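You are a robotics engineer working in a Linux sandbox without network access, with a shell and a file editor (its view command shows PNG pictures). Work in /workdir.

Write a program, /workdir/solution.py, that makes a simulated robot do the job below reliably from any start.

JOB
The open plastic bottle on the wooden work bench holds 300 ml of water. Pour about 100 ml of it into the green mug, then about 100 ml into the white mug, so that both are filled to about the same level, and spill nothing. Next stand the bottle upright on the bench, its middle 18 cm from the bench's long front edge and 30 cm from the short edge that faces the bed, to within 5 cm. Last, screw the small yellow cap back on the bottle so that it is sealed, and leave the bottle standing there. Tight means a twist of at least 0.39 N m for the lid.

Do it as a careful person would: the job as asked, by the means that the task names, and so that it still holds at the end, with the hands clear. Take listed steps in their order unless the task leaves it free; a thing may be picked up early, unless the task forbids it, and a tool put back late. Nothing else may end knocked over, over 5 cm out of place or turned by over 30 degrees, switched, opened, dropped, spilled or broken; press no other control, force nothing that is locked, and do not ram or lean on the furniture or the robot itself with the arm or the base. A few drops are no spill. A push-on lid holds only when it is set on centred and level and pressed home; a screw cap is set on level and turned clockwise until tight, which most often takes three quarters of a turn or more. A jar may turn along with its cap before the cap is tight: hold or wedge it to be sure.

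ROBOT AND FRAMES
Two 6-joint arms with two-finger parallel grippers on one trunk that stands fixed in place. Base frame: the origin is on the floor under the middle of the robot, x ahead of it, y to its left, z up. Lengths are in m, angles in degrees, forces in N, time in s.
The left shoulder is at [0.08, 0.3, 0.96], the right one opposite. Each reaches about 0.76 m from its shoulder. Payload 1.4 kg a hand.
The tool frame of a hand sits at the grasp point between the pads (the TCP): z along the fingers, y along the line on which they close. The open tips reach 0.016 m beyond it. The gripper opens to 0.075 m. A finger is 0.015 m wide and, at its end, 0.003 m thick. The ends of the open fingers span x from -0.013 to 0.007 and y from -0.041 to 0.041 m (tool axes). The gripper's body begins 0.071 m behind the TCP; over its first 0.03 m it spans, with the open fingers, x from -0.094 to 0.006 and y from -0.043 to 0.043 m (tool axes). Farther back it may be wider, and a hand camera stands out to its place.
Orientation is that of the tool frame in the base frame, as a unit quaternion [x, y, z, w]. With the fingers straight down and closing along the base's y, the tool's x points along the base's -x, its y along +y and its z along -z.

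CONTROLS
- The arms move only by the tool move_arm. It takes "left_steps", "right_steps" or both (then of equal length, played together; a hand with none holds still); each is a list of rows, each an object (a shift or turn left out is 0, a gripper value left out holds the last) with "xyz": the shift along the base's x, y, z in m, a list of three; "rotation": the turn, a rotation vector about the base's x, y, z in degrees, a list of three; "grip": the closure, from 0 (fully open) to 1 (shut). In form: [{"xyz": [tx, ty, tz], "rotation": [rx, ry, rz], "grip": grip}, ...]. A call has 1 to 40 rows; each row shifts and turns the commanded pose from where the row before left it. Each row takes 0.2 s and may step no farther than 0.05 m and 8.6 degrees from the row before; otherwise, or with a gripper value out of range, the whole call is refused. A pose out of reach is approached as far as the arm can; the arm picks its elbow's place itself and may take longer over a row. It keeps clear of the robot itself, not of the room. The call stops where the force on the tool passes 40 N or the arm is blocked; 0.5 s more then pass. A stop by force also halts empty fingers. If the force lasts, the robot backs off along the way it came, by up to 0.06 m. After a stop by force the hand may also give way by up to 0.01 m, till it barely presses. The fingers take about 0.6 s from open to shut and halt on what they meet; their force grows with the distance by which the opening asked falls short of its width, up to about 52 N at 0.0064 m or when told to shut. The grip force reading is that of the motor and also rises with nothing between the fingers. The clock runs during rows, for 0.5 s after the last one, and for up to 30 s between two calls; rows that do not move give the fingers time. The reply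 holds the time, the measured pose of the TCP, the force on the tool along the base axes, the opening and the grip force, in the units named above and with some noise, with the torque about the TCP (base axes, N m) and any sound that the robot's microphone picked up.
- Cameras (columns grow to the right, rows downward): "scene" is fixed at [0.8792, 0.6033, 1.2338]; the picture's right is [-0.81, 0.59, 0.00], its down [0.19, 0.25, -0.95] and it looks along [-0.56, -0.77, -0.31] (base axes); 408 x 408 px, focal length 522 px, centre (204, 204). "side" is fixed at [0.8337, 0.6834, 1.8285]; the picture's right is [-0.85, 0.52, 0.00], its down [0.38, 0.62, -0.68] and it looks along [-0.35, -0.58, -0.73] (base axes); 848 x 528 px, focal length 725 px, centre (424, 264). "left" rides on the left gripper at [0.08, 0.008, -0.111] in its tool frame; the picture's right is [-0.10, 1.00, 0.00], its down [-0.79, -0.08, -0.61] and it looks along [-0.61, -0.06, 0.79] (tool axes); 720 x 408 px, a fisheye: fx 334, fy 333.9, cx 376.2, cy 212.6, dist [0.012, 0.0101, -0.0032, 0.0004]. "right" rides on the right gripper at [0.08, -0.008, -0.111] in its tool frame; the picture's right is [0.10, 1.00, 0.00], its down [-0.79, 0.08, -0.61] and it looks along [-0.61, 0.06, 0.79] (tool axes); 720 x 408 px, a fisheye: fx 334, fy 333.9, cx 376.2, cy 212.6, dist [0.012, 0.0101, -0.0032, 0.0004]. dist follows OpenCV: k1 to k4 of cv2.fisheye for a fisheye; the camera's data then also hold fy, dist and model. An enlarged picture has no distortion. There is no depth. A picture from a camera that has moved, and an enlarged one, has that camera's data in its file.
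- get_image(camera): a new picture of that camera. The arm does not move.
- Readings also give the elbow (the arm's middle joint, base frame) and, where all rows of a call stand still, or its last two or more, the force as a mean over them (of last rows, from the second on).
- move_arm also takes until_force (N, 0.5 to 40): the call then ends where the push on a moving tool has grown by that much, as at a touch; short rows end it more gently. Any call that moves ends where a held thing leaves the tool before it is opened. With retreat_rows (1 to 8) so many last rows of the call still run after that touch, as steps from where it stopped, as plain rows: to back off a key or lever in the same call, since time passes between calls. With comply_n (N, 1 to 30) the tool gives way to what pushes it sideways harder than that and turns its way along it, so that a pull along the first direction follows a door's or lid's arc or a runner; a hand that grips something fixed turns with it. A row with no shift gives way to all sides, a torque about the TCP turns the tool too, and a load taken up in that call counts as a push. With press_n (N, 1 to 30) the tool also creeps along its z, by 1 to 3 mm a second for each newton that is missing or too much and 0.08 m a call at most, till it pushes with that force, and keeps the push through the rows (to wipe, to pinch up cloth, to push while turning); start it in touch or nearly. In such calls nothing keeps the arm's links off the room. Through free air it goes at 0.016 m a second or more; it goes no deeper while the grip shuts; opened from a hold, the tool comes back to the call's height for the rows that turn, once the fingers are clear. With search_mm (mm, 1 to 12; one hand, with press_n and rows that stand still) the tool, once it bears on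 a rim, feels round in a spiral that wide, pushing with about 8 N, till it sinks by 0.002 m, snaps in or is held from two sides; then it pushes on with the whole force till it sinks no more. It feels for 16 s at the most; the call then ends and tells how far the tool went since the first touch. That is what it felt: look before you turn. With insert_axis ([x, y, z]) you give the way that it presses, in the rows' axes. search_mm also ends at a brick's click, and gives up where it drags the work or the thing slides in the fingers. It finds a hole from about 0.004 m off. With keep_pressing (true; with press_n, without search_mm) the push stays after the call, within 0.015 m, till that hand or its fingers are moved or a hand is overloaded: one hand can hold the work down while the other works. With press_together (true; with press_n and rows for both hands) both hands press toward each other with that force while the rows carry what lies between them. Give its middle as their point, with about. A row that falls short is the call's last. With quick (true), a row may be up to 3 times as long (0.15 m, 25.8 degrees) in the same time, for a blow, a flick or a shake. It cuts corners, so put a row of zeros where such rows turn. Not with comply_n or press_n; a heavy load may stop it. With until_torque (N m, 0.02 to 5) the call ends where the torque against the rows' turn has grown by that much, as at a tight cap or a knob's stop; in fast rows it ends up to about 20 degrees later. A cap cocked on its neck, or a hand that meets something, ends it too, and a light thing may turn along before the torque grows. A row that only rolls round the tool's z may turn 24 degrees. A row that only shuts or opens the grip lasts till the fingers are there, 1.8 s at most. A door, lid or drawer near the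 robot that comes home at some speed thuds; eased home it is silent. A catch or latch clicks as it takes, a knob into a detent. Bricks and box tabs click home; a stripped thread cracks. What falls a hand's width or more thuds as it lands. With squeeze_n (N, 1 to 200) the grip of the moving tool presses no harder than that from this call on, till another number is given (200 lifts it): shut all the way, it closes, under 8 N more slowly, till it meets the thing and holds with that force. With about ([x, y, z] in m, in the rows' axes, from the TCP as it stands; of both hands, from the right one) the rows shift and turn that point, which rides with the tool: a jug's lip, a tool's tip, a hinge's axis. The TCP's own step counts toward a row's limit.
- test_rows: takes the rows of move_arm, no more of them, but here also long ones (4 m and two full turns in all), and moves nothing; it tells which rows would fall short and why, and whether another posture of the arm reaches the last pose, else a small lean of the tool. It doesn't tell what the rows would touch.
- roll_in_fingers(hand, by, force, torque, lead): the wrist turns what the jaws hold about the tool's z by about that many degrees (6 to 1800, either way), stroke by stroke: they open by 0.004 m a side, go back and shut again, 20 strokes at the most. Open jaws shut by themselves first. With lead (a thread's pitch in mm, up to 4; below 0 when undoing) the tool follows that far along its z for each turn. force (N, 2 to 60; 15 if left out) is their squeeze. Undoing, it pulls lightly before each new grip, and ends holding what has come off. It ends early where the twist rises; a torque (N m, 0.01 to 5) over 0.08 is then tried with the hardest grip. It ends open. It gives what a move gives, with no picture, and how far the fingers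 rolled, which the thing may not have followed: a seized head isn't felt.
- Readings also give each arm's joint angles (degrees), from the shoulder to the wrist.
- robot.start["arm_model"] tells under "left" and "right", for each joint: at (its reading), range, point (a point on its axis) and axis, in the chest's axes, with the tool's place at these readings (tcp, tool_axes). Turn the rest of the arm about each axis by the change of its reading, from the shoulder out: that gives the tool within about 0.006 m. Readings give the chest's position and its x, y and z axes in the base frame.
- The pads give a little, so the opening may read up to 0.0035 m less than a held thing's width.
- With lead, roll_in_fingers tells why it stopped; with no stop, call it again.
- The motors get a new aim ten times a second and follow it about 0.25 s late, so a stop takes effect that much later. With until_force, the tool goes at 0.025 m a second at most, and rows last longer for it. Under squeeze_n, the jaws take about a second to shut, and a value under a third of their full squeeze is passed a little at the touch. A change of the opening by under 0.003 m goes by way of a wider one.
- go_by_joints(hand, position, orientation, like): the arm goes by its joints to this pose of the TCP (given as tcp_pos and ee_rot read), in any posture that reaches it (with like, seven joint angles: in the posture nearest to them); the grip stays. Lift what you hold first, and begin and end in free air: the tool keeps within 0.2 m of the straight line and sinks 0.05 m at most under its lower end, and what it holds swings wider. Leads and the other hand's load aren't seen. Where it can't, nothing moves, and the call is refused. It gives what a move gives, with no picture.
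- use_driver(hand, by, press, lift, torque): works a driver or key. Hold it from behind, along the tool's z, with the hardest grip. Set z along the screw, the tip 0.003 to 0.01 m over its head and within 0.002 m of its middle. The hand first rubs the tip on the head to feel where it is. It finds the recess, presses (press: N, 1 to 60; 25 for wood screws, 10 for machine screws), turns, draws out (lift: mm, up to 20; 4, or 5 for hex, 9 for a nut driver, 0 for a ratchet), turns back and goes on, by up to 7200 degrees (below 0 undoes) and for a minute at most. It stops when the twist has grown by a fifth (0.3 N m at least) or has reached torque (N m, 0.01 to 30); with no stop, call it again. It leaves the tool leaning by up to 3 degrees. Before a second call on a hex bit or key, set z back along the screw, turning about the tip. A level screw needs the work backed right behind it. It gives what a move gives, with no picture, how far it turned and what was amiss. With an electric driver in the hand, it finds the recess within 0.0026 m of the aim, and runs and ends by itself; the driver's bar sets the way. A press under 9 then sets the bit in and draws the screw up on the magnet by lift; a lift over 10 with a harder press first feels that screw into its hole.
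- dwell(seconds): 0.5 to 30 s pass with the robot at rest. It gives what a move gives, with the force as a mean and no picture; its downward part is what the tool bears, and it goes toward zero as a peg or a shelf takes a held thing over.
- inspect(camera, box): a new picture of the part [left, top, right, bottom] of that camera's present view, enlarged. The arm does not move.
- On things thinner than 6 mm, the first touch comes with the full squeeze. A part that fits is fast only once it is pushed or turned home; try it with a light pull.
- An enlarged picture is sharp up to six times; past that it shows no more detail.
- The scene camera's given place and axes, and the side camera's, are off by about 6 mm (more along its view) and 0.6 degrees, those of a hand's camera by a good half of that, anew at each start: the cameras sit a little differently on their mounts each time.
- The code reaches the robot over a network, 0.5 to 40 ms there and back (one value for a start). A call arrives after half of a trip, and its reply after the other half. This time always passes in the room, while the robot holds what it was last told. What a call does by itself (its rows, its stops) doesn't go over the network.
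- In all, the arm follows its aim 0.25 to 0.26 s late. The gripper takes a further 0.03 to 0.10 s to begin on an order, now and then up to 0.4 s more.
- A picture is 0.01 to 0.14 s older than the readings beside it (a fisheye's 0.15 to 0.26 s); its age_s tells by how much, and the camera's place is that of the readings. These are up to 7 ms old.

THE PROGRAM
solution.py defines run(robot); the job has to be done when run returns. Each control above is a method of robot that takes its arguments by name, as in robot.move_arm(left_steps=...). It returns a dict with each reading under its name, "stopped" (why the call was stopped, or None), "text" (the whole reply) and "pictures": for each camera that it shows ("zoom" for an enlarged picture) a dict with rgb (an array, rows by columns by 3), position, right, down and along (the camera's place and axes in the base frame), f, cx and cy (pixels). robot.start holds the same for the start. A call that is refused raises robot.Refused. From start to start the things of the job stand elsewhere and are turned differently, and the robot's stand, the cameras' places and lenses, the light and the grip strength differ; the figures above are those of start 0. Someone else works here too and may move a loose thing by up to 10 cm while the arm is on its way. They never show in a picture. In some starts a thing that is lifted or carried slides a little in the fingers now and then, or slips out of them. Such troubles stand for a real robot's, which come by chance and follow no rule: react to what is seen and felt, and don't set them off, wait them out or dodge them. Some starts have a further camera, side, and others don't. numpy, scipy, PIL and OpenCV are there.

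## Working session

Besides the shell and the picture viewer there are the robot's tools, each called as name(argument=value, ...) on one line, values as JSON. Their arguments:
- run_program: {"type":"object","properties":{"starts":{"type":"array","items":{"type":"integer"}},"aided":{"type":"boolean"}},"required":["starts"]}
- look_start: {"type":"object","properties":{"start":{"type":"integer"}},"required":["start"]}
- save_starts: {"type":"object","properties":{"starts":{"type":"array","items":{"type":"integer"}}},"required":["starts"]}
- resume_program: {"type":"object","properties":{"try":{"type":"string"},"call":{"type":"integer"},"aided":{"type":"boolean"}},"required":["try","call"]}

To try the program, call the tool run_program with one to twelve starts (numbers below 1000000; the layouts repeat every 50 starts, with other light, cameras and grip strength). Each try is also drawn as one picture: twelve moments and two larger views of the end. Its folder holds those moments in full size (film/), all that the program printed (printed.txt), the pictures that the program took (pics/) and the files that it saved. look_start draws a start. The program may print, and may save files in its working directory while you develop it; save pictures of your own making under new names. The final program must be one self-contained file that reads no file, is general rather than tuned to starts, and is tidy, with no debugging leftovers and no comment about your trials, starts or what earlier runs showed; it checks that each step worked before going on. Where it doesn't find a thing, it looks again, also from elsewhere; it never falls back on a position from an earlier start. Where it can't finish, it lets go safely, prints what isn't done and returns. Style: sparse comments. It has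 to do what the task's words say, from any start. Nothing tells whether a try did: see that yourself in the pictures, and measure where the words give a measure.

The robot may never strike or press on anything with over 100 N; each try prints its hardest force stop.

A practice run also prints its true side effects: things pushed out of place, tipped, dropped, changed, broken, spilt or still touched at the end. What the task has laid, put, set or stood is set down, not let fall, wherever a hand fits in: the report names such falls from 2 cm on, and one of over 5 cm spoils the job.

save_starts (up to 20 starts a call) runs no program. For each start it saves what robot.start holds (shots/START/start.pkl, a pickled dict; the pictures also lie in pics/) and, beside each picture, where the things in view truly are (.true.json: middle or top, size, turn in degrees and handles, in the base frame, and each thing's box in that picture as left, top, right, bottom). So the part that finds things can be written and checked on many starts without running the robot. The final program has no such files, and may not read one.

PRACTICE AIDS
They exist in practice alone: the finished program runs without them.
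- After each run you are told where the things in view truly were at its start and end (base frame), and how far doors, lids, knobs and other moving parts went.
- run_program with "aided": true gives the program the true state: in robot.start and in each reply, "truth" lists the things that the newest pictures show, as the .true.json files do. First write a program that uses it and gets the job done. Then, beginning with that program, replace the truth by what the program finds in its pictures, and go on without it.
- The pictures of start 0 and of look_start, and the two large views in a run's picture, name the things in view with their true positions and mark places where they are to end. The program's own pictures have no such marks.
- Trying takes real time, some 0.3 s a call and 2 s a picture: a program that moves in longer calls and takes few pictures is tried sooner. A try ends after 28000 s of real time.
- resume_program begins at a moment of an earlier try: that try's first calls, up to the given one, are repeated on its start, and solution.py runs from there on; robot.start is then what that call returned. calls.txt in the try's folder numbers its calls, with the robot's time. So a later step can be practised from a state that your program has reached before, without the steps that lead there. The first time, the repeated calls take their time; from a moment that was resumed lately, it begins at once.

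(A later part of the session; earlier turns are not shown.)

```bash
cd /workdir; mkdir -p tmp; cat > mont.py <<'E'
import cv2,numpy as np,sys
def mont(ims,cols,out,w=None,labels=None):
    L=[]
    for k,im in enumerate(ims):
        if isinstance(im,str): im=cv2.imread(im)
        if w: im=cv2.resize(im,(w,int(im.shape[0]*w/im.shape[1])),interpolation=cv2.INTER_AREA if w<im.shape[1] else cv2.INTER_CUBIC)
        im=im.copy()
        if labels is not None: cv2.putText(im,str(labels[k]),(4,16),0,0.5,(0,255,255),1)
        L.append(im)
    H=max(i.shape[0] for i in L);W=max(i.shape[1] for i in L)
    rows=(len(L)+cols-1)//cols
    M=np.zeros((rows*H,cols*W,3),np.uint8)
    for k,i in enumerate(L): M[k//cols*H:k//cols*H+i.shape[0],k%cols*W:k%cols*W+i.shape[1]]=i
    cv2.imwrite(out,M)
if __name__=='__main__':
    out,cols,w=sys.argv[1],int(sys.argv[2]),int(sys.argv[3])
    fs=sys.argv[4:]
    mont(fs,cols,out,w or None,[f.split('/')[-1][:-4] for f in fs])
E
python3 -c "
from mont import mont
mont([f'shots/{i}/pics/000_scene.png' for i in range(1,21)],5,'tmp/a.jpg',340,range(1,21))
mont([f'shots/{i}/pics/000_side.png' for i in range(1,13)],3,'tmp/b.jpg',600,range(1,21))
"
```

```text
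(no output)
```

View /workdir/tmp/a.jpg

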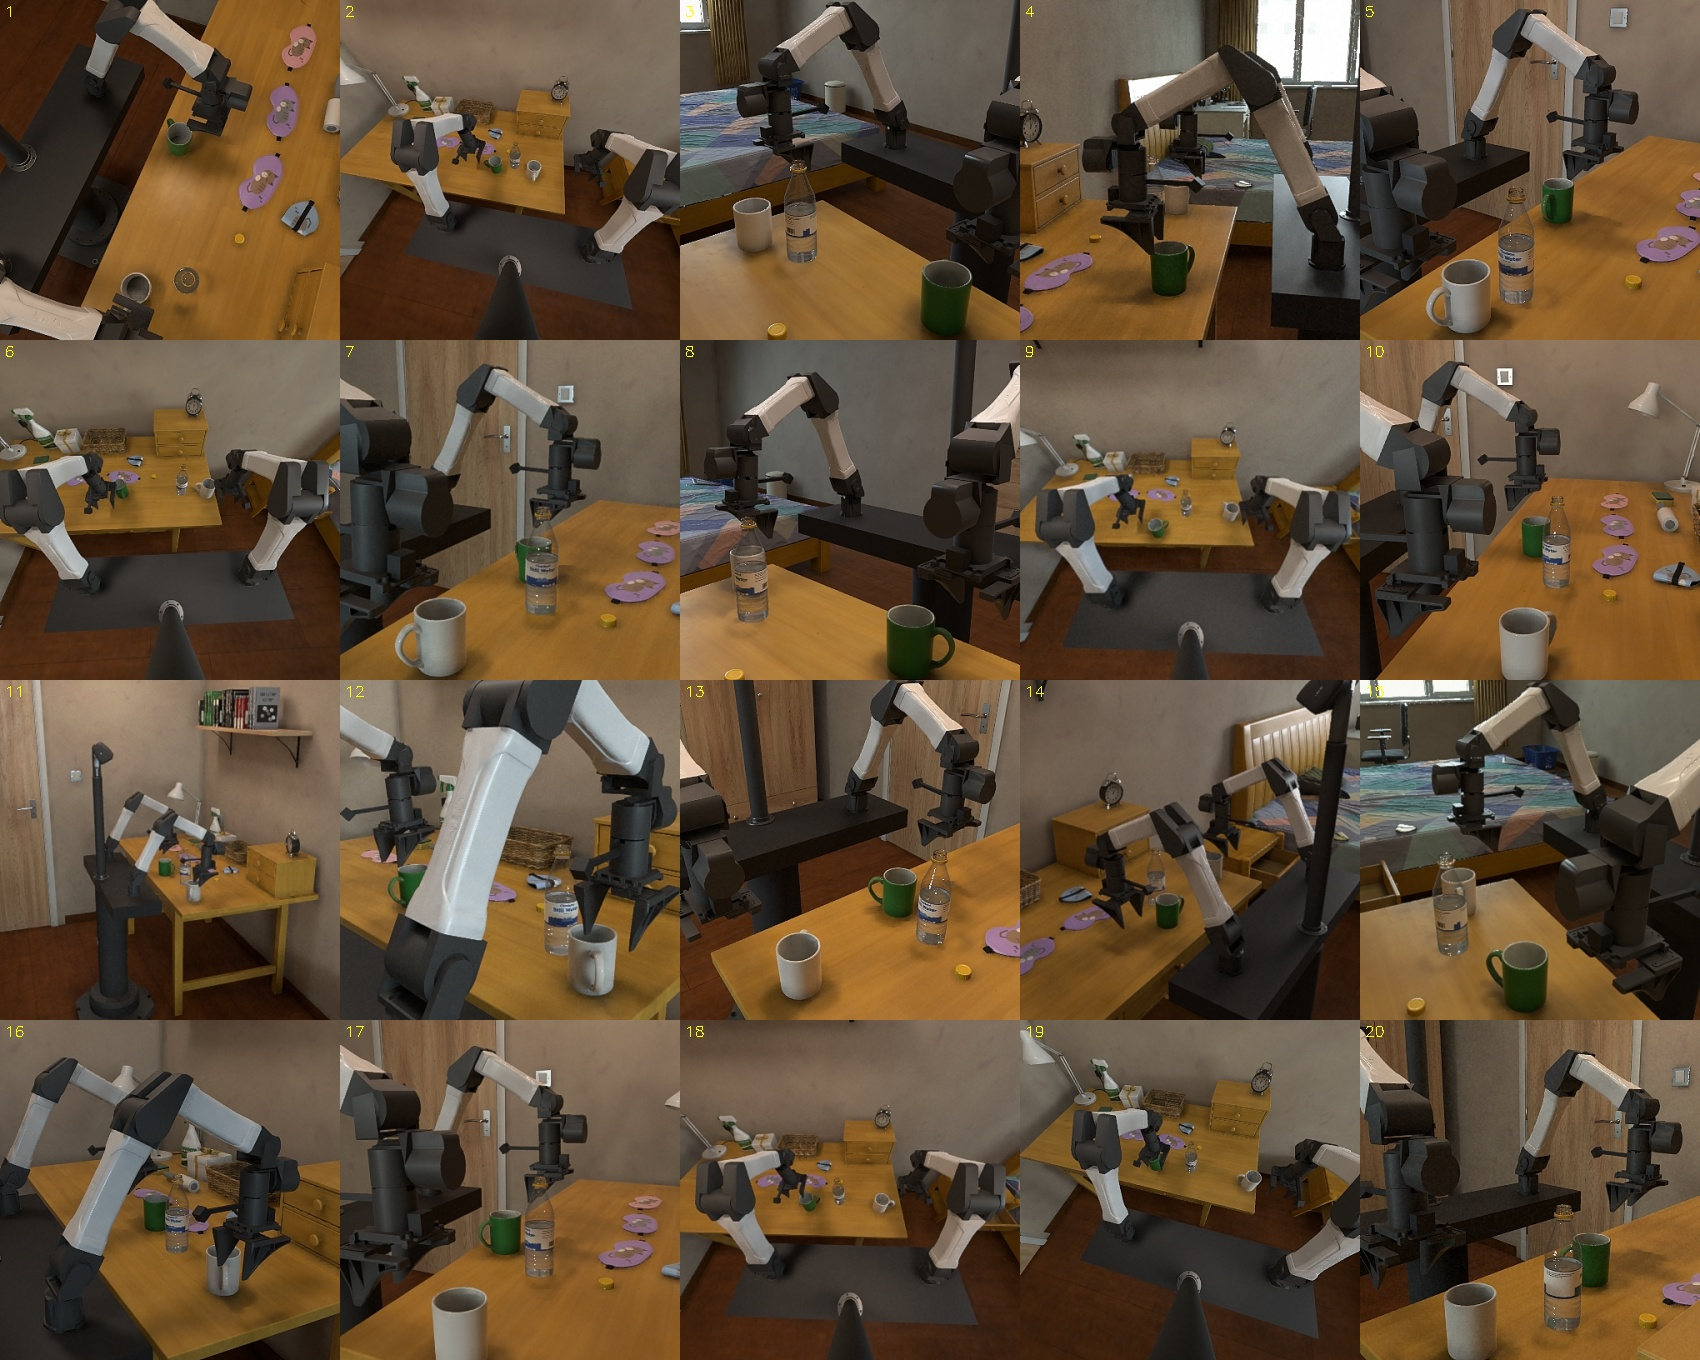

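View /workdir/tmp/b.jpg

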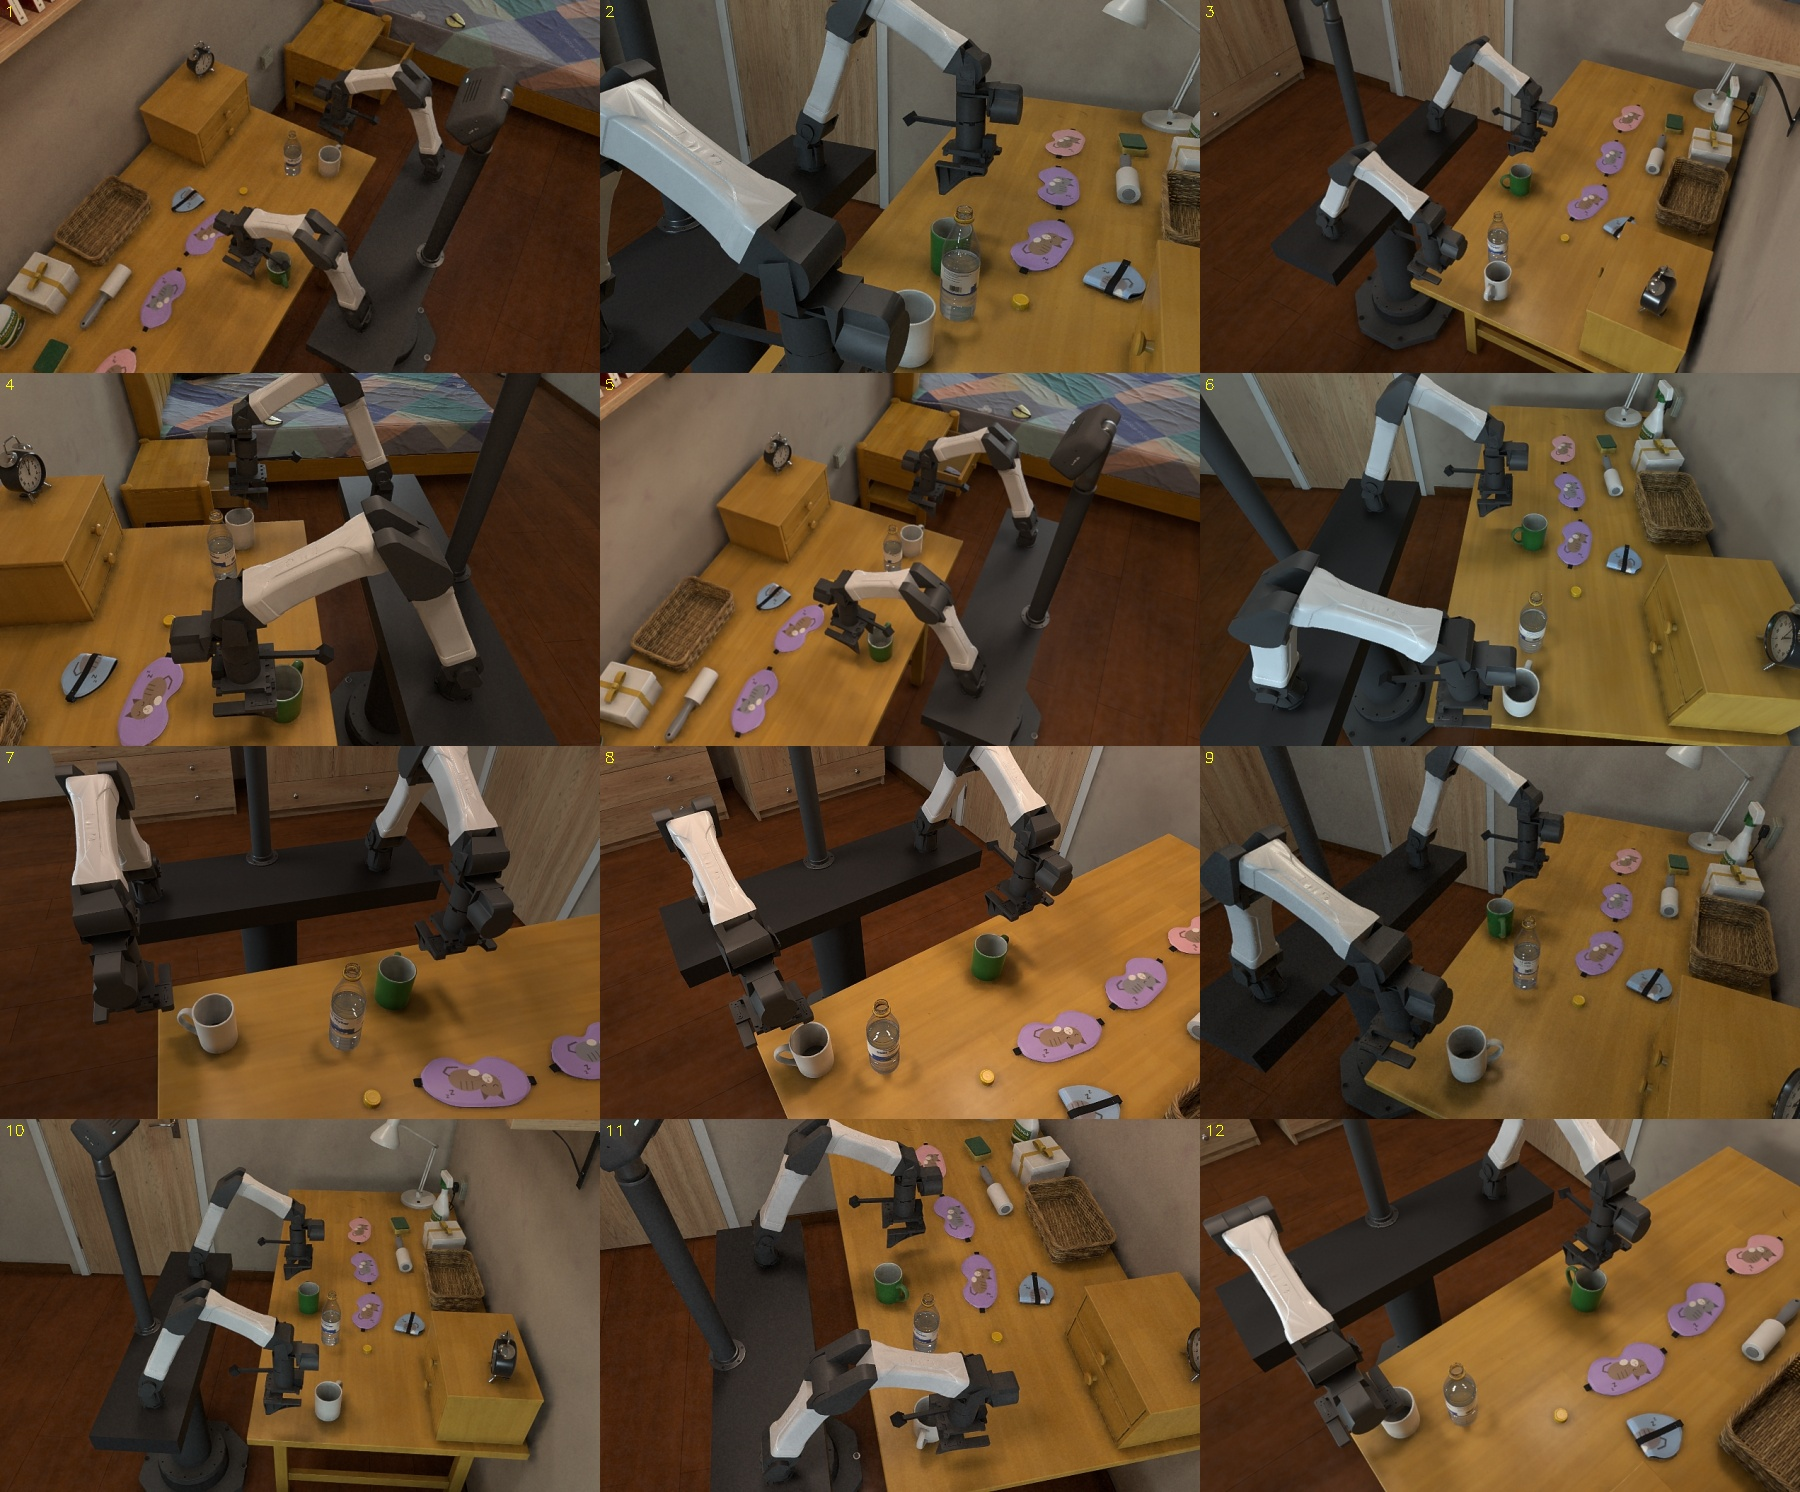

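```bash
cd /workdir; cat > solution.py <<'E'
import time, numpy as np
def proj(p,X):
    d=np.array(X)-p['position']; z=d@p['along']
    return p['cx']+p['f']*(d@p['right'])/z, p['cy']+p['f']*(d@p['down'])/z, p['f']/z
def run(robot):
    s=robot.start
    print(s.keys()); print(s.get('truth'))
    T=s['truth']
    if isinstance(T,dict): T=T.get('things',T)
    pts=[(np.array(s['left_tcp_pos'])+[0,0,0.08],0.13),(np.array(s['left_tcp_pos'])+[0.02,0,0.03],0.07)]
    for x in T:
        if x['name']=='water bottle': pts+=[(x['centre'],0.12),(np.array(x['centre'])+[0,0,0.08],0.05)]
        if x['name']=='lid': pts+=[(x['centre'],0.04)]
    for X,r in pts:
        u,v,k=proj(s['pictures']['scene'],X)
        t=time.time()
        try:
            o=robot.inspect(camera='scene',box=[max(0,u-k*r),max(0,v-k*r),min(408,u+k*r),min(408,v+k*r)])
            print(time.time()-t,{c:{a:(b if a!='rgb' else b.shape) for a,b in p.items()} for c,p in o['pictures'].items()})
        except robot.Refused as e: print('ref',e)
    print(o['text'],o.keys())
    t=time.time()
    o=robot.move_arm(left_steps=[{'xyz':[0,0,0.02]}]*6,right_steps=[{'xyz':[0,0,0.02]}]*6)
    print(time.time()-t,o['text'],o['pictures'].keys(),o.keys())
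    t=time.time()
    o=robot.get_image(camera='left'); print(time.time()-t,o['text'],o.keys())
    t=time.time()
    o=robot.inspect(camera='right',box=[400,50,700,350]); print(time.time()-t,{c:{a:(b if a!='rgb' else b.shape) for a,b in p.items()} for c,p in o['pictures'].items()})
    o=robot.test_rows(left_steps=[{'xyz':[0.3,0,0]}]); print(o)
E
```

```text
(no output)
```

run_program(starts=[4,5], aided=true)

```text
start 4: the program ran to its end; ended at 2 s after 9 calls; force stops 0; side effects: none; picture: runs/004_start4/film.png
truly, at the start (base frame, m): water bottle middle [0.513, -0.121, 0.866], turned 126.0 degrees; mug middle [0.369, 0.251, 0.807], turned -124.0 degrees; mug middle [0.464, -0.272, 0.807], turned -114.0 degrees; front of the bench top [0.41, 0.4, 0.76], turned -90.0 degrees; purple sleep mask middle [0.651, 0.23, 0.763], its own corners [[0.619, 0.305, 0.763], [0.591, 0.174, 0.763], [0.678, 0.158, 0.763], [0.705, 0.285, 0.763]], 91% lying open; purple sleep mask middle [0.646, 0.5, 0.763], its own corners [[0.59, 0.56, 0.763], [0.609, 0.428, 0.763], [0.696, 0.441, 0.763], [0.678, 0.57, 0.763]], 91% lying open; lid middle [0.64, 0.03, 0.766], turned -90.0 degrees; blue sleep mask middle [0.798, 0.167, 0.768], its own corners [[0.847, 0.169, 0.763], [0.847, 0.169, 0.768], [0.762, 0.19, 0.768], [0.762, 0.191, 0.763]], 46% lying open
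truly, at the end (base frame, m): water bottle middle [0.513, -0.121, 0.866], turned 126.0 degrees; mug middle [0.369, 0.251, 0.807], turned -124.0 degrees; mug middle [0.464, -0.272, 0.807], turned -114.0 degrees; front of the bench top [0.41, 0.4, 0.76], turned -90.0 degrees; purple sleep mask middle [0.651, 0.23, 0.763], its own corners [[0.619, 0.305, 0.763], [0.591, 0.174, 0.763], [0.678, 0.158, 0.763], [0.705, 0.285, 0.763]], 91% lying open; purple sleep mask middle [0.646, 0.5, 0.763], its own corners [[0.59, 0.56, 0.763], [0.609, 0.428, 0.763], [0.696, 0.441, 0.763], [0.678, 0.57, 0.763]], 91% lying open; lid middle [0.64, 0.03, 0.766], turned -90.0 degrees
rist_torque', 'left_grip_width', 'left_grasp_force', 'left_joint angles', 'left_elbow', 'right_tcp_pos', 'right_ee_rot', 'right_ft_force', 'right_wrist_torque', 'right_grip_width', 'right_grasp_force', 'right_joint angles', 'right_elbow', "left joints allow a turn about the tool's z of", "right joints allow a turn about the tool's z of", 'chest position', 'chest axes', 'truth', 'pictures'])
1.7346584796905518 taken dict_keys(['stopped', 'text', 'taken', 'truth', 'pictures'])
1.5564777851104736 {'zoom': {'position': array([ 0.3162, -0.3098,  1.1137]), 'right': array([-0.0953,  0.9954,  0.0079]), 'down': array([0.7895, 0.0707, 0.6098]), 'along': array([ 0.6064,  0.0643, -0.7926]), 'f': 471.5, 'cx': -33.8, 'cy': 395.1, 'age_s': 0.177, 'rgb': (720, 720, 3)}}
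{'stopped': None, 'text': 'left hand would fall short: row 1 (row 1: joint 4 at its end (1 is at the shoulder); short by 0.289 m and 0.0 degrees; no clear posture reaches the last pose from here)', 'left hand would fall short': 'row 1 (row 1: joint 4 at its end (1 is at the shoulder); short by 0.289 m and 0.0 degrees; no clear posture reaches the last pose from here)', 'truth': [{'name': 'water bottle', 'centre': [0.513, -0.121, 0.866], 'size': [0.064, 0.064, 0.213], 'yaw': 126.0, 'tilt': 0, 'foot_top_z': [0.76, 0.973]}, {'name': 'mug', 'centre': [0.369, 0.251, 0.807], 'size': [0.116, 0.078, 0.095], 'yaw': -124.0, 'tilt': 0, 'foot_top_z': [0.76, 0.855], 'handles': [[0.339, 0.207, 0.815]]}, {'name': 'mug', 'centre': [0.464, -0.272, 0.807], 'size': [0.116, 0.078, 0.095], 'yaw': -114.0, 'tilt': 0, 'foot_top_z': [0.76, 0.855], 'handles': [[0.442, -0.321, 0.815]]}, {'name': 'front of the bench', 'top': [0.41, 0.4, 0.76], 'size': [1.4, 0.24], 'yaw': -90.0}, {'name': 'purple sleep mask', 'centre': [0.651, 0.23, 0.763], 'corners': [[0.681, 0.341, 0.761], [0.667, 0.344, 0.761], [0.62, 0.119, 0.761], [0.634, 0.116, 0.761]], 'top_z': 0.766, 'own_corners': [[0.619, 0.305, 0.763], [0.591, 0.174, 0.763], [0.678, 0.158, 0.763], [0.705, 0.285, 0.763]], 'lies_open': 0.91}, {'name': 'purple sleep mask', 'centre': [0.646, 0.5, 0.763], 'corners': [[0.669, 0.388, 0.761], [0.636, 0.615, 0.761], [0.622, 0.613, 0.761], [0.654, 0.385, 0.761]], 'top_z': 0.766, 'own_corners': [[0.59, 0.56, 0.763], [0.609, 0.428, 0.763], [0.696, 0.441, 0.763], [0.678, 0.57, 0.763]], 'lies_open': 0.91}, {'name': 'lid', 'centre': [0.64, 0.03, 0.766], 'size': [0.032, 0.032, 0.013], 'yaw': -90.0, 'tilt': 0, 'foot_top_z': [0.76, 0.773]}], 'pictures': {}}

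start 5: the program ran to its end; ended at 2 s after 9 calls; force stops 0; side effects: none; picture: runs/004_start5/film.png
truly, at the start (base frame, m): water bottle middle [0.472, -0.076, 0.866], turned 3.0 degrees; mug middle [0.369, 0.236, 0.807], turned -88.0 degrees; mug middle [0.439, -0.195, 0.807], turned -103.0 degrees; front of the bench top [0.41, 0.45, 0.76], turned -90.0 degrees; purple sleep mask middle [0.651, 0.28, 0.763], its own corners [[0.619, 0.355, 0.763], [0.591, 0.224, 0.763], [0.678, 0.208, 0.763], [0.705, 0.335, 0.763]], 91% lying open; lid middle [0.64, 0.08, 0.766], turned -90.0 degrees; purple sleep mask middle [0.646, 0.55, 0.763], its own corners [[0.59, 0.61, 0.763], [0.609, 0.478, 0.763], [0.696, 0.491, 0.763], [0.678, 0.62, 0.763]], 91% lying open; blue sleep mask middle [0.798, 0.217, 0.768], its own corners [[0.847, 0.219, 0.763], [0.847, 0.219, 0.768], [0.762, 0.24, 0.768], [0.762, 0.241, 0.763]], 46% lying open
truly, at the end (base frame, m): water bottle middle [0.472, -0.076, 0.866], turned 3.0 degrees; mug middle [0.369, 0.236, 0.807], turned -88.0 degrees; mug middle [0.439, -0.195, 0.807], turned -103.0 degrees; front of the bench top [0.41, 0.45, 0.76], turned -90.0 degrees; purple sleep mask middle [0.651, 0.28, 0.763], its own corners [[0.619, 0.355, 0.763], [0.591, 0.224, 0.763], [0.678, 0.208, 0.763], [0.705, 0.335, 0.763]], 91% lying open; lid middle [0.64, 0.08, 0.766], turned -90.0 degrees; purple sleep mask middle [0.646, 0.55, 0.763], its own corners [[0.59, 0.61, 0.763], [0.609, 0.478, 0.763], [0.696, 0.491, 0.763], [0.678, 0.62, 0.763]], 91% lying open
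 'left_wrist_torque', 'left_grip_width', 'left_grasp_force', 'left_joint angles', 'left_elbow', 'right_tcp_pos', 'right_ee_rot', 'right_ft_force', 'right_wrist_torque', 'right_grip_width', 'right_grasp_force', 'right_joint angles', 'right_elbow', "left joints allow a turn about the tool's z of", "right joints allow a turn about the tool's z of", 'chest position', 'chest axes', 'truth', 'pictures'])
1.504638671875 taken dict_keys(['stopped', 'text', 'taken', 'truth', 'pictures'])
1.4360370635986328 {'zoom': {'position': array([ 0.3138, -0.31  ,  1.1109]), 'right': array([-0.0978,  0.9952, -0.0067]), 'down': array([0.7931, 0.0819, 0.6037]), 'along': array([ 0.6013,  0.0538, -0.7972]), 'f': 471.5, 'cx': -33.8, 'cy': 395.1, 'age_s': 0.165, 'rgb': (720, 720, 3)}}
{'stopped': None, 'text': 'left hand would fall short: row 1 (row 1: joint 4 at its end (1 is at the shoulder); short by 0.29 m and 0.0 degrees; no clear posture reaches the last pose from here)', 'left hand would fall short': 'row 1 (row 1: joint 4 at its end (1 is at the shoulder); short by 0.29 m and 0.0 degrees; no clear posture reaches the last pose from here)', 'truth': [{'name': 'water bottle', 'centre': [0.472, -0.076, 0.866], 'size': [0.064, 0.064, 0.213], 'yaw': 3.0, 'tilt': 0, 'foot_top_z': [0.76, 0.973]}, {'name': 'mug', 'centre': [0.369, 0.236, 0.807], 'size': [0.116, 0.078, 0.095], 'yaw': -88.0, 'tilt': 0, 'foot_top_z': [0.76, 0.855], 'handles': [[0.37, 0.183, 0.815]]}, {'name': 'mug', 'centre': [0.439, -0.195, 0.807], 'size': [0.116, 0.078, 0.095], 'yaw': -103.0, 'tilt': 0, 'foot_top_z': [0.76, 0.855], 'handles': [[0.427, -0.248, 0.815]]}, {'name': 'front of the bench', 'top': [0.41, 0.45, 0.76], 'size': [1.4, 0.24], 'yaw': -90.0}, {'name': 'purple sleep mask', 'centre': [0.651, 0.28, 0.763], 'corners':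 [[0.681, 0.391, 0.761], [0.667, 0.394, 0.761], [0.62, 0.169, 0.761], [0.634, 0.166, 0.761]], 'top_z': 0.766, 'own_corners': [[0.619, 0.355, 0.763], [0.591, 0.224, 0.763], [0.678, 0.208, 0.763], [0.705, 0.335, 0.763]], 'lies_open': 0.91}, {'name': 'lid', 'centre': [0.64, 0.08, 0.766], 'size': [0.032, 0.032, 0.013], 'yaw': -90.0, 'tilt': 0, 'foot_top_z': [0.76, 0.773]}, {'name': 'purple sleep mask', 'centre': [0.646, 0.55, 0.763], 'corners': [[0.669, 0.438, 0.761], [0.636, 0.665, 0.761], [0.622, 0.663, 0.761], [0.654, 0.435, 0.761]], 'top_z': 0.766, 'own_corners': [[0.59, 0.61, 0.763], [0.609, 0.478, 0.763], [0.696, 0.491, 0.763], [0.678, 0.62, 0.763]], 'lies_open': 0.91}], 'pictures': {}}
```

```bash
cd /workdir; ls -R runs/004_start5; cat runs/004_start5/calls.txt; sed -n '3,200p' runs/004_start5/printed.txt | cut -c1-400; python3 -c "
from mont import mont
import glob
a=sorted(glob.glob('runs/004_start4/pics/*zoom*.png'));b=sorted(glob.glob('runs/004_start5/pics/*zoom*.png'))
print(a,b)
mont(a[:2]+b[1:5],3,'tmp/a.jpg',520)"
```

```text
runs/004_start5:
calls.txt
film
film.png
pics
printed.txt
solution.py

runs/004_start5/film:
00_0s.png
01_0s.png
02_0s.png
03_0s.png
04_0s.png
05_0s.png
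06_2s.png
07_2s.png
08_2s.png
09_2s.png
10_2s.png
11_2s.png

runs/004_start5/pics:
000_left.json
000_left.png
000_right.json
000_right.png
000_scene.json
000_scene.png
000_side.json
000_side.png
001_zoom.json
001_zoom.png
002_zoom.json
002_zoom.png
003_zoom.json
003_zoom.png
004_zoom.json
004_zoom.png
005_zoom.json
005_zoom.png
007_left.json
007_left.png
008_zoom.json
008_zoom.png
1 0.1 s inspect
2 0.1 s inspect
3 0.1 s inspect
4 0.1 s inspect
5 0.1 s inspect
6 1.9 s move_arm
7 1.9 s get_image
8 1.9 s inspect
9 1.9 s test_rows
0.7096884250640869 {'zoom': {'position': array([ 0.8683, -0.6397,  1.2577]), 'right': array([0.8339, 0.552 , 0.    ]), 'down': array([ 0.19  , -0.287 , -0.9389]), 'along': array([-0.5183,  0.7829, -0.3441]), 'f': 1695.0, 'cx': 6.4, 'cy': 336.6, 'age_s': 0.056, 'rgb': (408, 408, 3)}}
0.391477108001709 {'zoom': {'position': array([ 0.8683, -0.6397,  1.2577]), 'right': array([0.8339, 0.552 , 0.    ]), 'down': array([ 0.19  , -0.287 , -0.9389]), 'along': array([-0.5183,  0.7829, -0.3441]), 'f': 3167.9, 'cx': -212.1, 'cy': 302.2, 'age_s': 0.076, 'rgb': (408, 408, 3)}}
0.4705774784088135 {'zoom': {'position': array([ 0.8683, -0.6397,  1.2577]), 'right': array([0.8339, 0.552 , 0.    ]), 'down': array([ 0.19  , -0.287 , -0.9389]), 'along': array([-0.5183,  0.7829, -0.3441]), 'f': 1328.6, 'cx': 236.9, 'cy': -18.1, 'age_s': 0.096, 'rgb': (408, 408, 3)}}
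0.4399733543395996 {'zoom': {'position': array([ 0.8683, -0.6397,  1.2577]), 'right': array([0.8339, 0.552 , 0.    ]), 'down': array([ 0.19  , -0.287 , -0.9389]), 'along': array([-0.5183,  0.7829, -0.3441]), 'f': 3072.9, 'cx': 282.7, 'cy': -22.4, 'age_s': 0.116, 'rgb': (408, 408, 3)}}
0.33491086959838867 {'zoom': {'position': array([ 0.8683, -0.6397,  1.2577]), 'right': array([0.8339, 0.552 , 0.    ]), 'down': array([ 0.19  , -0.287 , -0.9389]), 'along': array([-0.5183,  0.7829, -0.3441]), 'f': 4336.7, 'cx': -850.5, 'cy': -875.2, 'age_s': 0.069, 'rgb': (408, 408, 3)}}
8.23 times; it has an f, cx and cy of its own dict_keys(['stopped', 'text', '8.23 times; it has an f, cx and cy of its own', 'truth', 'pictures'])
1.3948967456817627 time: 1.9
left_tcp_pos: [0.3972, 0.3002, 1.0069]
left_ee_rot: [0.004, 1.0, 0.004, 0.004]
left_ft_force: [-6.7, -0.8, -3.9]
left_wrist_torque: [-0.01, -0.05, 0.01]
left_grip_width: 0.075
left_grasp_force: 0.1
left_joint angles: [0.3, 25.1, 0.0, 67.6, 86.9, 90.5, -0.3]
left_elbow: [0.1921, 0.299, 1.1989]
right_tcp_pos: [0.3946, -0.3034, 1.0007]
right_ee_rot: [0.0, 1.0, -0.004, -0.005]
right_ft_force: [-5.8, -0.2, -3.6]
right_wrist_torque: [0.02, -0.08, -0.03]
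right_grip_width: 0.075
right_grasp_force: 0.0
right_joint angles: [-0.3, 25.1, 0.0, 69.2, 86.3, 90.5, -0.3]
right_elbow: [0.192, -0.301, 1.199]
left joints allow a turn about the tool's z of: [120.0, -120.0]
right joints allow a turn about the tool's z of: [120.0, -120.0]
chest position: [0.0001, -0.0001, 0.96]
chest axes: [[1.0, 0.0, 0.0], [0.0, 1.0, 0.0], [0.0, 0.0, 1.0]] dict_keys([]) dict_keys(['stopped', 'text', 'time', 'left_tcp_pos', 'left_ee_rot', 'left_ft_force', 'left_wrist_torque', 'left_grip_width', 'left_grasp_force', 'left_joint angles', 'left_elbow', 'right_tcp_pos', 'right_ee_rot', 'right_ft_force', 'right_wrist_torque', 'right_grip_width', 'right_grasp_force', 'right_joint angles', 'righ
1.504638671875 taken dict_keys(['stopped', 'text', 'taken', 'truth', 'pictures'])
1.4360370635986328 {'zoom': {'position': array([ 0.3138, -0.31  ,  1.1109]), 'right': array([-0.0978,  0.9952, -0.0067]), 'down': array([0.7931, 0.0819, 0.6037]), 'along': array([ 0.6013,  0.0538, -0.7972]), 'f': 471.5, 'cx': -33.8, 'cy': 395.1, 'age_s': 0.165, 'rgb': (720, 720, 3)}}
{'stopped': None, 'text': 'left hand would fall short: row 1 (row 1: joint 4 at its end (1 is at the shoulder); short by 0.29 m and 0.0 degrees; no clear posture reaches the last pose from here)', 'left hand would fall short': 'row 1 (row 1: joint 4 at its end (1 is at the shoulder); short by 0.29 m and 0.0 degrees; no clear posture reaches the last pose from here)', 'truth': [{'name': 'water bott
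['runs/004_start4/pics/001_zoom.png', 'runs/004_start4/pics/002_zoom.png', 'runs/004_start4/pics/003_zoom.png', 'runs/004_start4/pics/004_zoom.png', 'runs/004_start4/pics/005_zoom.png', 'runs/004_start4/pics/008_zoom.png'] ['runs/004_start5/pics/001_zoom.png', 'runs/004_start5/pics/002_zoom.png', 'runs/004_start5/pics/003_zoom.png', 'runs/004_start5/pics/004_zoom.png', 'runs/004_start5/pics/005_zoom.png', 'runs/004_start5/pics/008_zoom.png']
```

View /workdir/tmp/a.jpg

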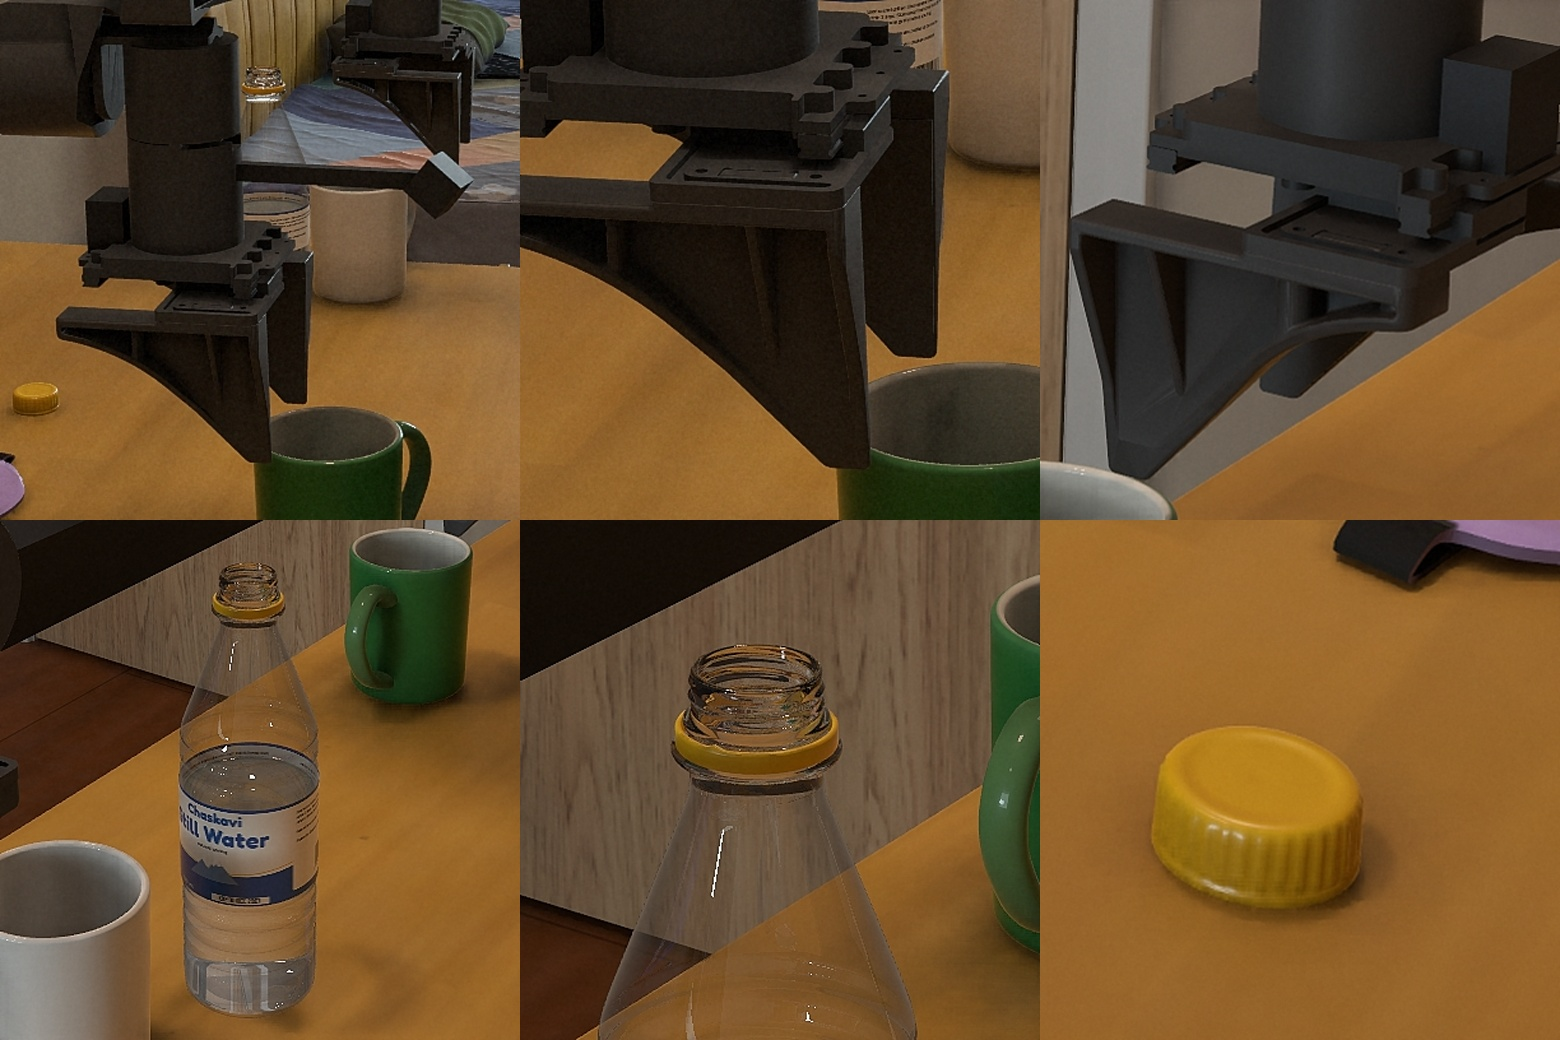

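```bash
cd /workdir; cat > tmp/geo.py <<'E'
import pickle,numpy as np,os
from scipy.spatial.transform import Rotation as Ro
np.set_printoptions(precision=4,suppress=True,linewidth=150)
for side in ['left','right']:
    P=[];A=[];T=[];RR=[];D=[]
    for i in range(50):
        s=pickle.load(open(f'shots/{i}/start.pkl','rb')); m=s['arm_model'][side]
        idx=[0,1,3,4,5,6]
        p=np.array(m['point'])[idx];a=np.array(m['axis'])[idx];q=np.array(m['at'])[idx]
        t=np.array(m['tcp']);R=np.array(m['tool_axes']).T
        D.append(np.r_[t+s['chest position']-np.array(s[side+'_tcp_pos']),np.degrees((Ro.from_matrix(R)*Ro.from_quat(s[side+'_ee_rot']).inv()).as_rotvec()), q-np.array(s[side+'_joint angles'])[idx]])
        q0=np.array([0,0,90,0,90,0.])
        for j in range(6):
            r=Ro.from_rotvec(a[j]/np.linalg.norm(a[j])*np.radians(q0[j]-q[j])).as_matrix()
            p[j+1:]=(p[j+1:]-p[j])@r.T+p[j]; a[j+1:]=a[j+1:]@r.T; t=r@(t-p[j])+p[j]; R=r@R
        P.append(p);A.append(a);T.append(t);RR.append(R)
    for X in (P,A,T,RR,D): print(np.mean(X,0),'sd',np.std(X,0).max(0))
    print(np.std(D,0))
E
python3 tmp/geo.py
```

```text
[[ 0.06    0.3    -0.0409]
 [ 0.08    0.3     0.    ]
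 [ 0.08    0.3     0.264 ]
 [ 0.325   0.3     0.324 ]
 [ 0.399   0.3     0.3635]
 [ 0.4343  0.3     0.324 ]] sd [0. 0. 0.]
[[ 0.  0. -1.]
 [-0.  1.  0.]
 [-0.  1.  0.]
 [-0.  1. -0.]
 [-0. -0.  1.]
 [-1. -0. -0.]] sd [0.0001 0.0001 0.0001]
[0.5653 0.3    0.28  ] sd 4.950007228782156e-05
[[ 0. -0.  1.]
 [-0.  1.  0.]
 [-1.  0.  0.]] sd [0.0001 0.0001 0.0001]
[-0.      0.      0.      0.0048 -0.0005 -0.0089 -0.0034  0.0002 -0.002   0.0016 -0.0034 -0.0064] sd 0.04705313352887646
[0.0001 0.0001 0.0001 0.0457 0.0466 0.0471 0.0281 0.0258 0.0262 0.0269 0.0287 0.0246]
[[ 0.06   -0.3    -0.0409]
 [ 0.08   -0.3     0.    ]
 [ 0.08   -0.3     0.264 ]
 [ 0.325  -0.3     0.324 ]
 [ 0.399  -0.3     0.3635]
 [ 0.4343 -0.3     0.324 ]] sd [0.     0.     0.0001]
[[ 0.  0.  1.]
 [ 0.  1.  0.]
 [ 0.  1.  0.]
 [ 0.  1.  0.]
 [ 0. -0. -1.]
 [ 1. -0.  0.]] sd [0.0001 0.0001 0.0001]
[ 0.5653 -0.3     0.28  ] sd 5.6863306299819636e-05
[[ 0.  0.  1.]
 [-0.  1. -0.]
 [-1. -0.  0.]] sd [0.0001 0.0001 0.0001]
[-0.     -0.      0.     -0.0057  0.0042  0.0083  0.0064  0.0002  0.004  -0.0028 -0.01    0.0042] sd 0.0483829122399103
[0.0001 0.0001 0.0001 0.0484 0.0399 0.0429 0.0337 0.024  0.0266 0.0311 0.0287 0.0265]
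```

```bash
cd /workdir; mkdir -p src; cat > src/kin.py <<'E'
import math
import time

import cv2
import numpy as np
from scipy import ndimage
from scipy.optimize import least_squares
from scipy.spatial.transform import Rotation

UP = np.array([0.0, 0.0, 1.0])
SIDES = ("left", "right")
SIGN = {"left": 1.0, "right": -1.0}
OTHER = {"left": "right", "right": "left"}

SHOULDER_Z = 0.96
UPPER_ARM = 0.264
FOREARM = (0.245, 0.06)
WRIST_LINK = 0.074
WRIST_TO_TCP = np.array([0.044, 0.0, 0.1663])
TOOL_AT_ZERO = np.array([[0.0, 0.0, 1.0], [0.0, 1.0, 0.0], [-1.0, 0.0, 0.0]])
JOINT_LOW = np.radians([-140.0, -88.0, -72.0, -88.0, -88.0, -118.0])
JOINT_HIGH = np.radians([140.0, 118.0, 85.0, 88.0, 88.0, 118.0])


def unit(v):
    v = np.asarray(v, float)
    return v / np.linalg.norm(v, axis=-1, keepdims=True)


def rot_x(a):
    c, s = math.cos(a), math.sin(a)
    return np.array([[1.0, 0.0, 0.0], [0.0, c, -s], [0.0, s, c]])


def rot_y(a):
    c, s = math.cos(a), math.sin(a)
    return np.array([[c, 0.0, s], [0.0, 1.0, 0.0], [-s, 0.0, c]])


def rot_z(a):
    c, s = math.cos(a), math.sin(a)
    return np.array([[c, -s, 0.0], [s, c, 0.0], [0.0, 0.0, 1.0]])


def rot_vec(v):
    return cv2.Rodrigues(np.asarray(v, float))[0]


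def rot_log(R):
    return Rotation.from_matrix(R).as_rotvec()


def pose(R, p):
    T = np.eye(4)
    T[:3, :3] = R
    T[:3, 3] = p
    return T


def inverse(T):
    return pose(T[:3, :3].T, -T[:3, :3].T @ T[:3, 3])


def apply(T, points):
    return np.asarray(points, float) @ T[:3, :3].T + T[:3, 3]


def heading(yaw, dip):
    """Tool axes with level jaws, the fingers pointing toward yaw and dipping below the horizon."""
    return rot_z(yaw) @ rot_y(dip) @ TOOL_AT_ZERO


def joints_from_reading(side, reading):
    q = np.radians(np.array(reading, float)[[0, 1, 3, 4, 5, 6]] - [0, 0, 90, 0, 90, 0])
    s = -SIGN[side]
    return q * [s, 1, 1, 1, -s, s]


def chain(side, q):
    """Tool pose, and the points and axes of the six joints."""
    base = np.array([0.06, 0.3 * SIGN[side], SHOULDER_Z])
    R1 = rot_z(q[0])
    shoulder = base + 0.02 * R1[:, 0]
    R2 = R1 @ rot_y(q[1])
    elbow = shoulder + UPPER_ARM * R2[:, 2]
    R3 = R2 @ rot_y(q[2])
    knuckle = elbow + FOREARM[0] * R3[:, 0] + FOREARM[1] * R3[:, 2]
    R4 = R3 @ rot_y(q[3])
    wrist = knuckle + WRIST_LINK * R4[:, 0]
    R = R4 @ rot_z(q[4]) @ rot_x(q[5]) @ TOOL_AT_ZERO
    points = np.array([base, shoulder, elbow, knuckle, wrist, wrist])
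    axes = np.array([UP, R1[:, 1], R1[:, 1], R1[:, 1], R4[:, 2], R[:, 2]])
    return pose(R, wrist + R @ WRIST_TO_TCP), points, axes


def forward(side, q):
    return chain(side, q)[0]


def solve_joints(side, T):
    """Joint angles for a tool pose, or None where the arm is too short."""
    R = T[:3, :3]
    w = T[:3, 3] - R @ WRIST_TO_TCP - [0.06, 0.3 * SIGN[side], SHOULDER_Z]
    yaw = math.atan2(w[1], w[0])
    M = rot_z(-yaw) @ R @ TOOL_AT_ZERO.T
    pitch = math.atan2(-M[2, 0], M[0, 0])
    swing = math.asin(max(-1.0, min(1.0, M[1, 0])))
    roll = math.atan2(-M[1, 2], M[1, 1])
    r = math.hypot(w[0], w[1]) - 0.02 - WRIST_LINK * math.cos(pitch)
    h = w[2] + WRIST_LINK * math.sin(pitch)
    fore = math.hypot(*FOREARM)
    c = (r * r + h * h - UPPER_ARM ** 2 - fore ** 2) / (2 * UPPER_ARM * fore)
    if abs(c) >= 1:
        return None
    bend = math.acos(c)
    lift = math.atan2(r, h) - math.atan2(fore * math.sin(bend), UPPER_ARM + fore * c)
    elbow = bend - math.atan2(*FOREARM)
    return np.array([yaw, lift, elbow, pitch - lift - elbow, swing, roll])


def joint_margin(q):
    if q is None:
        return -math.pi
    return float(min((q - JOINT_LOW).min(), (JOINT_HIGH - q).min()))
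E
cat > tmp/t1.py <<'E'
import sys;sys.path.insert(0,'src')
from kin import *
import pickle
np.set_printoptions(precision=4,suppress=True,linewidth=150)
for i in range(3):
  s=pickle.load(open(f'shots/{i}/start.pkl','rb'))
  for side in SIDES:
    q=joints_from_reading(side,s['arm_model'][side]['at']);T=forward(side,q)
    print(T[:3,3]-s[side+'_tcp_pos'],np.abs(T[:3,:3]-np.array(s['arm_model'][side]['tool_axes']).T).max(),np.abs(solve_joints(side,T)-q).max())
rad=np.radians
print('cap pick: max dip')
for c in [(0.59,0.13),(0.59,0.03),(0.64,0.08),(0.64,0.03),(0.64,-0.02),(0.69,0.13),(0.69,0.08),(0.69,0.03),(0.74,0.08),(0.74,0.03)]:
  for side in SIDES:
    best=None
    for dip in range(90,0,-1):
        ys=[y for y in range(-150,151,5) if joint_margin(solve_joints(side,pose(heading(rad(y),rad(dip)),[*c,0.776])))>rad(2)]
        if ys: best=(dip,ys);break
    rd=math.atan2(c[1]-0.3*SIGN[side],c[0]-0.06)
    d=max([dip for dip in range(90,0,-1) if joint_margin(solve_joints(side,pose(heading(rd,rad(dip)),[*c,0.776])))>rad(2)]+[0])
    print(c,side,best,'radial',d)
print('screw range')
for g in [(0.41,0.05),(0.41,-0.05),(0.46,0),(0.46,-0.1),(0.51,-0.05),(0.56,0),(0.56,-0.05)]:
    o=''
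    for dip in (30,40,45,50,55,60,70,80,90):
        ys=[y for y in range(-180,181,2) if joint_margin(solve_joints('left',pose(heading(rad(y),rad(dip)),[*g,0.98])))>rad(2)]
        o+=f' {dip}:'+(f'{ys[0]}..{ys[-1]}({2*len(ys)})' if ys else '-')
    print(g,o)
E
python3 tmp/t1.py
```

```text
[-0.0002  0.      0.0001] 5.109772982803129e-05 4.440892098500626e-16
[-0.0002 -0.0002  0.    ] 0.00012072937790710576 2.220446049250313e-16
[-0.0001 -0.0002 -0.0001] 0.00010786094229457005 4.718447854656915e-16
[-0.0001  0.0001 -0.0002] 0.00013637913716559383 2.220446049250313e-16
[ 0.0001 -0.     -0.0002] 8.599683436370104e-05 2.220446049250313e-16
[ 0.0001  0.0001 -0.0001] 0.00012919766953685971 2.220446049250313e-16
cap pick: max dip
(0.59, 0.13) left (73, [-45, -40, -35, -30, -25, -20, -15, -10, -5, 0, 5, 10]) radial 73
(0.59, 0.13) right (42, [30, 35, 40, 45]) radial 42
(0.59, 0.03) left (64, [-45, -40, -35, -30, -25, -20, -15, -10]) radial 64
(0.59, 0.03) right (57, [20, 25, 30, 35, 40, 45]) radial 57
(0.64, 0.08) left (58, [-35, -30, -25, -20, -15, -10]) radial 58
(0.64, 0.08) right (39, [30, 35, 40]) radial 39
(0.64, 0.03) left (54, [-25]) radial 54
(0.64, 0.03) right (46, [20, 25, 30, 35, 40]) radial 46
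(0.64, -0.02) left (48, [-30, -25]) radial 48
(0.64, -0.02) right (52, [15, 20, 25, 30, 35, 40]) radial 52
(0.69, 0.13) left (50, [-25, -20, -15, -10, -5]) radial 50
(0.69, 0.13) right None radial 0
(0.69, 0.08) left (46, [-30, -25, -20, -15, -10]) radial 46
(0.69, 0.08) right (23, [25, 30, 35]) radial 23
(0.69, 0.03) left (41, [-30, -25, -20, -15]) radial 41
(0.69, 0.03) right (33, [20, 25, 30, 35]) radial 33
(0.74, 0.08) left (32, [-20, -15]) radial 32
(0.74, 0.08) right None radial 0
(0.74, 0.03) left (25, [-25, -20, -15]) radial 25
(0.74, 0.03) right (8, [25]) radial 8
screw range
(0.41, 0.05)  30:-114..42(158) 40:-114..44(160) 45:-116..44(162) 50:-116..46(164) 55:-116..46(164) 60:-116..46(164) 70:-116..44(162) 80:-104..32(138) 90:-156..84(24)
(0.41, -0.05)  30:-118..28(148) 40:-118..28(148) 45:-116..26(144) 50:-114..24(140) 55:-112..22(136) 60:-108..18(128) 70:-82..-8(76) 80:- 90:-
(0.46, 0)  30:-110..36(148) 40:-108..34(144) 45:-108..34(144) 50:-106..32(140) 55:-102..28(132) 60:-96..24(122) 70:-64..-10(56) 80:- 90:-
(0.46, -0.1)  30:-106..16(124) 40:-100..10(112) 45:-94..4(100) 50:-86..-4(84) 55:-70..-20(52) 60:- 70:- 80:- 90:-
(0.51, -0.05)  30:-98..24(124) 40:-92..16(110) 45:-86..10(98) 50:-76..0(78) 55:-56..-20(38) 60:- 70:- 80:- 90:-
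(0.56, 0)  30:-88..26(116) 40:-80..18(100) 45:-72..10(84) 50:-60..-2(60) 55:- 60:- 70:- 80:- 90:-
(0.56, -0.05)  30:-86..16(104) 40:-72..2(76) 45:-58..-12(48) 50:- 55:- 60:- 70:- 80:- 90:-
```

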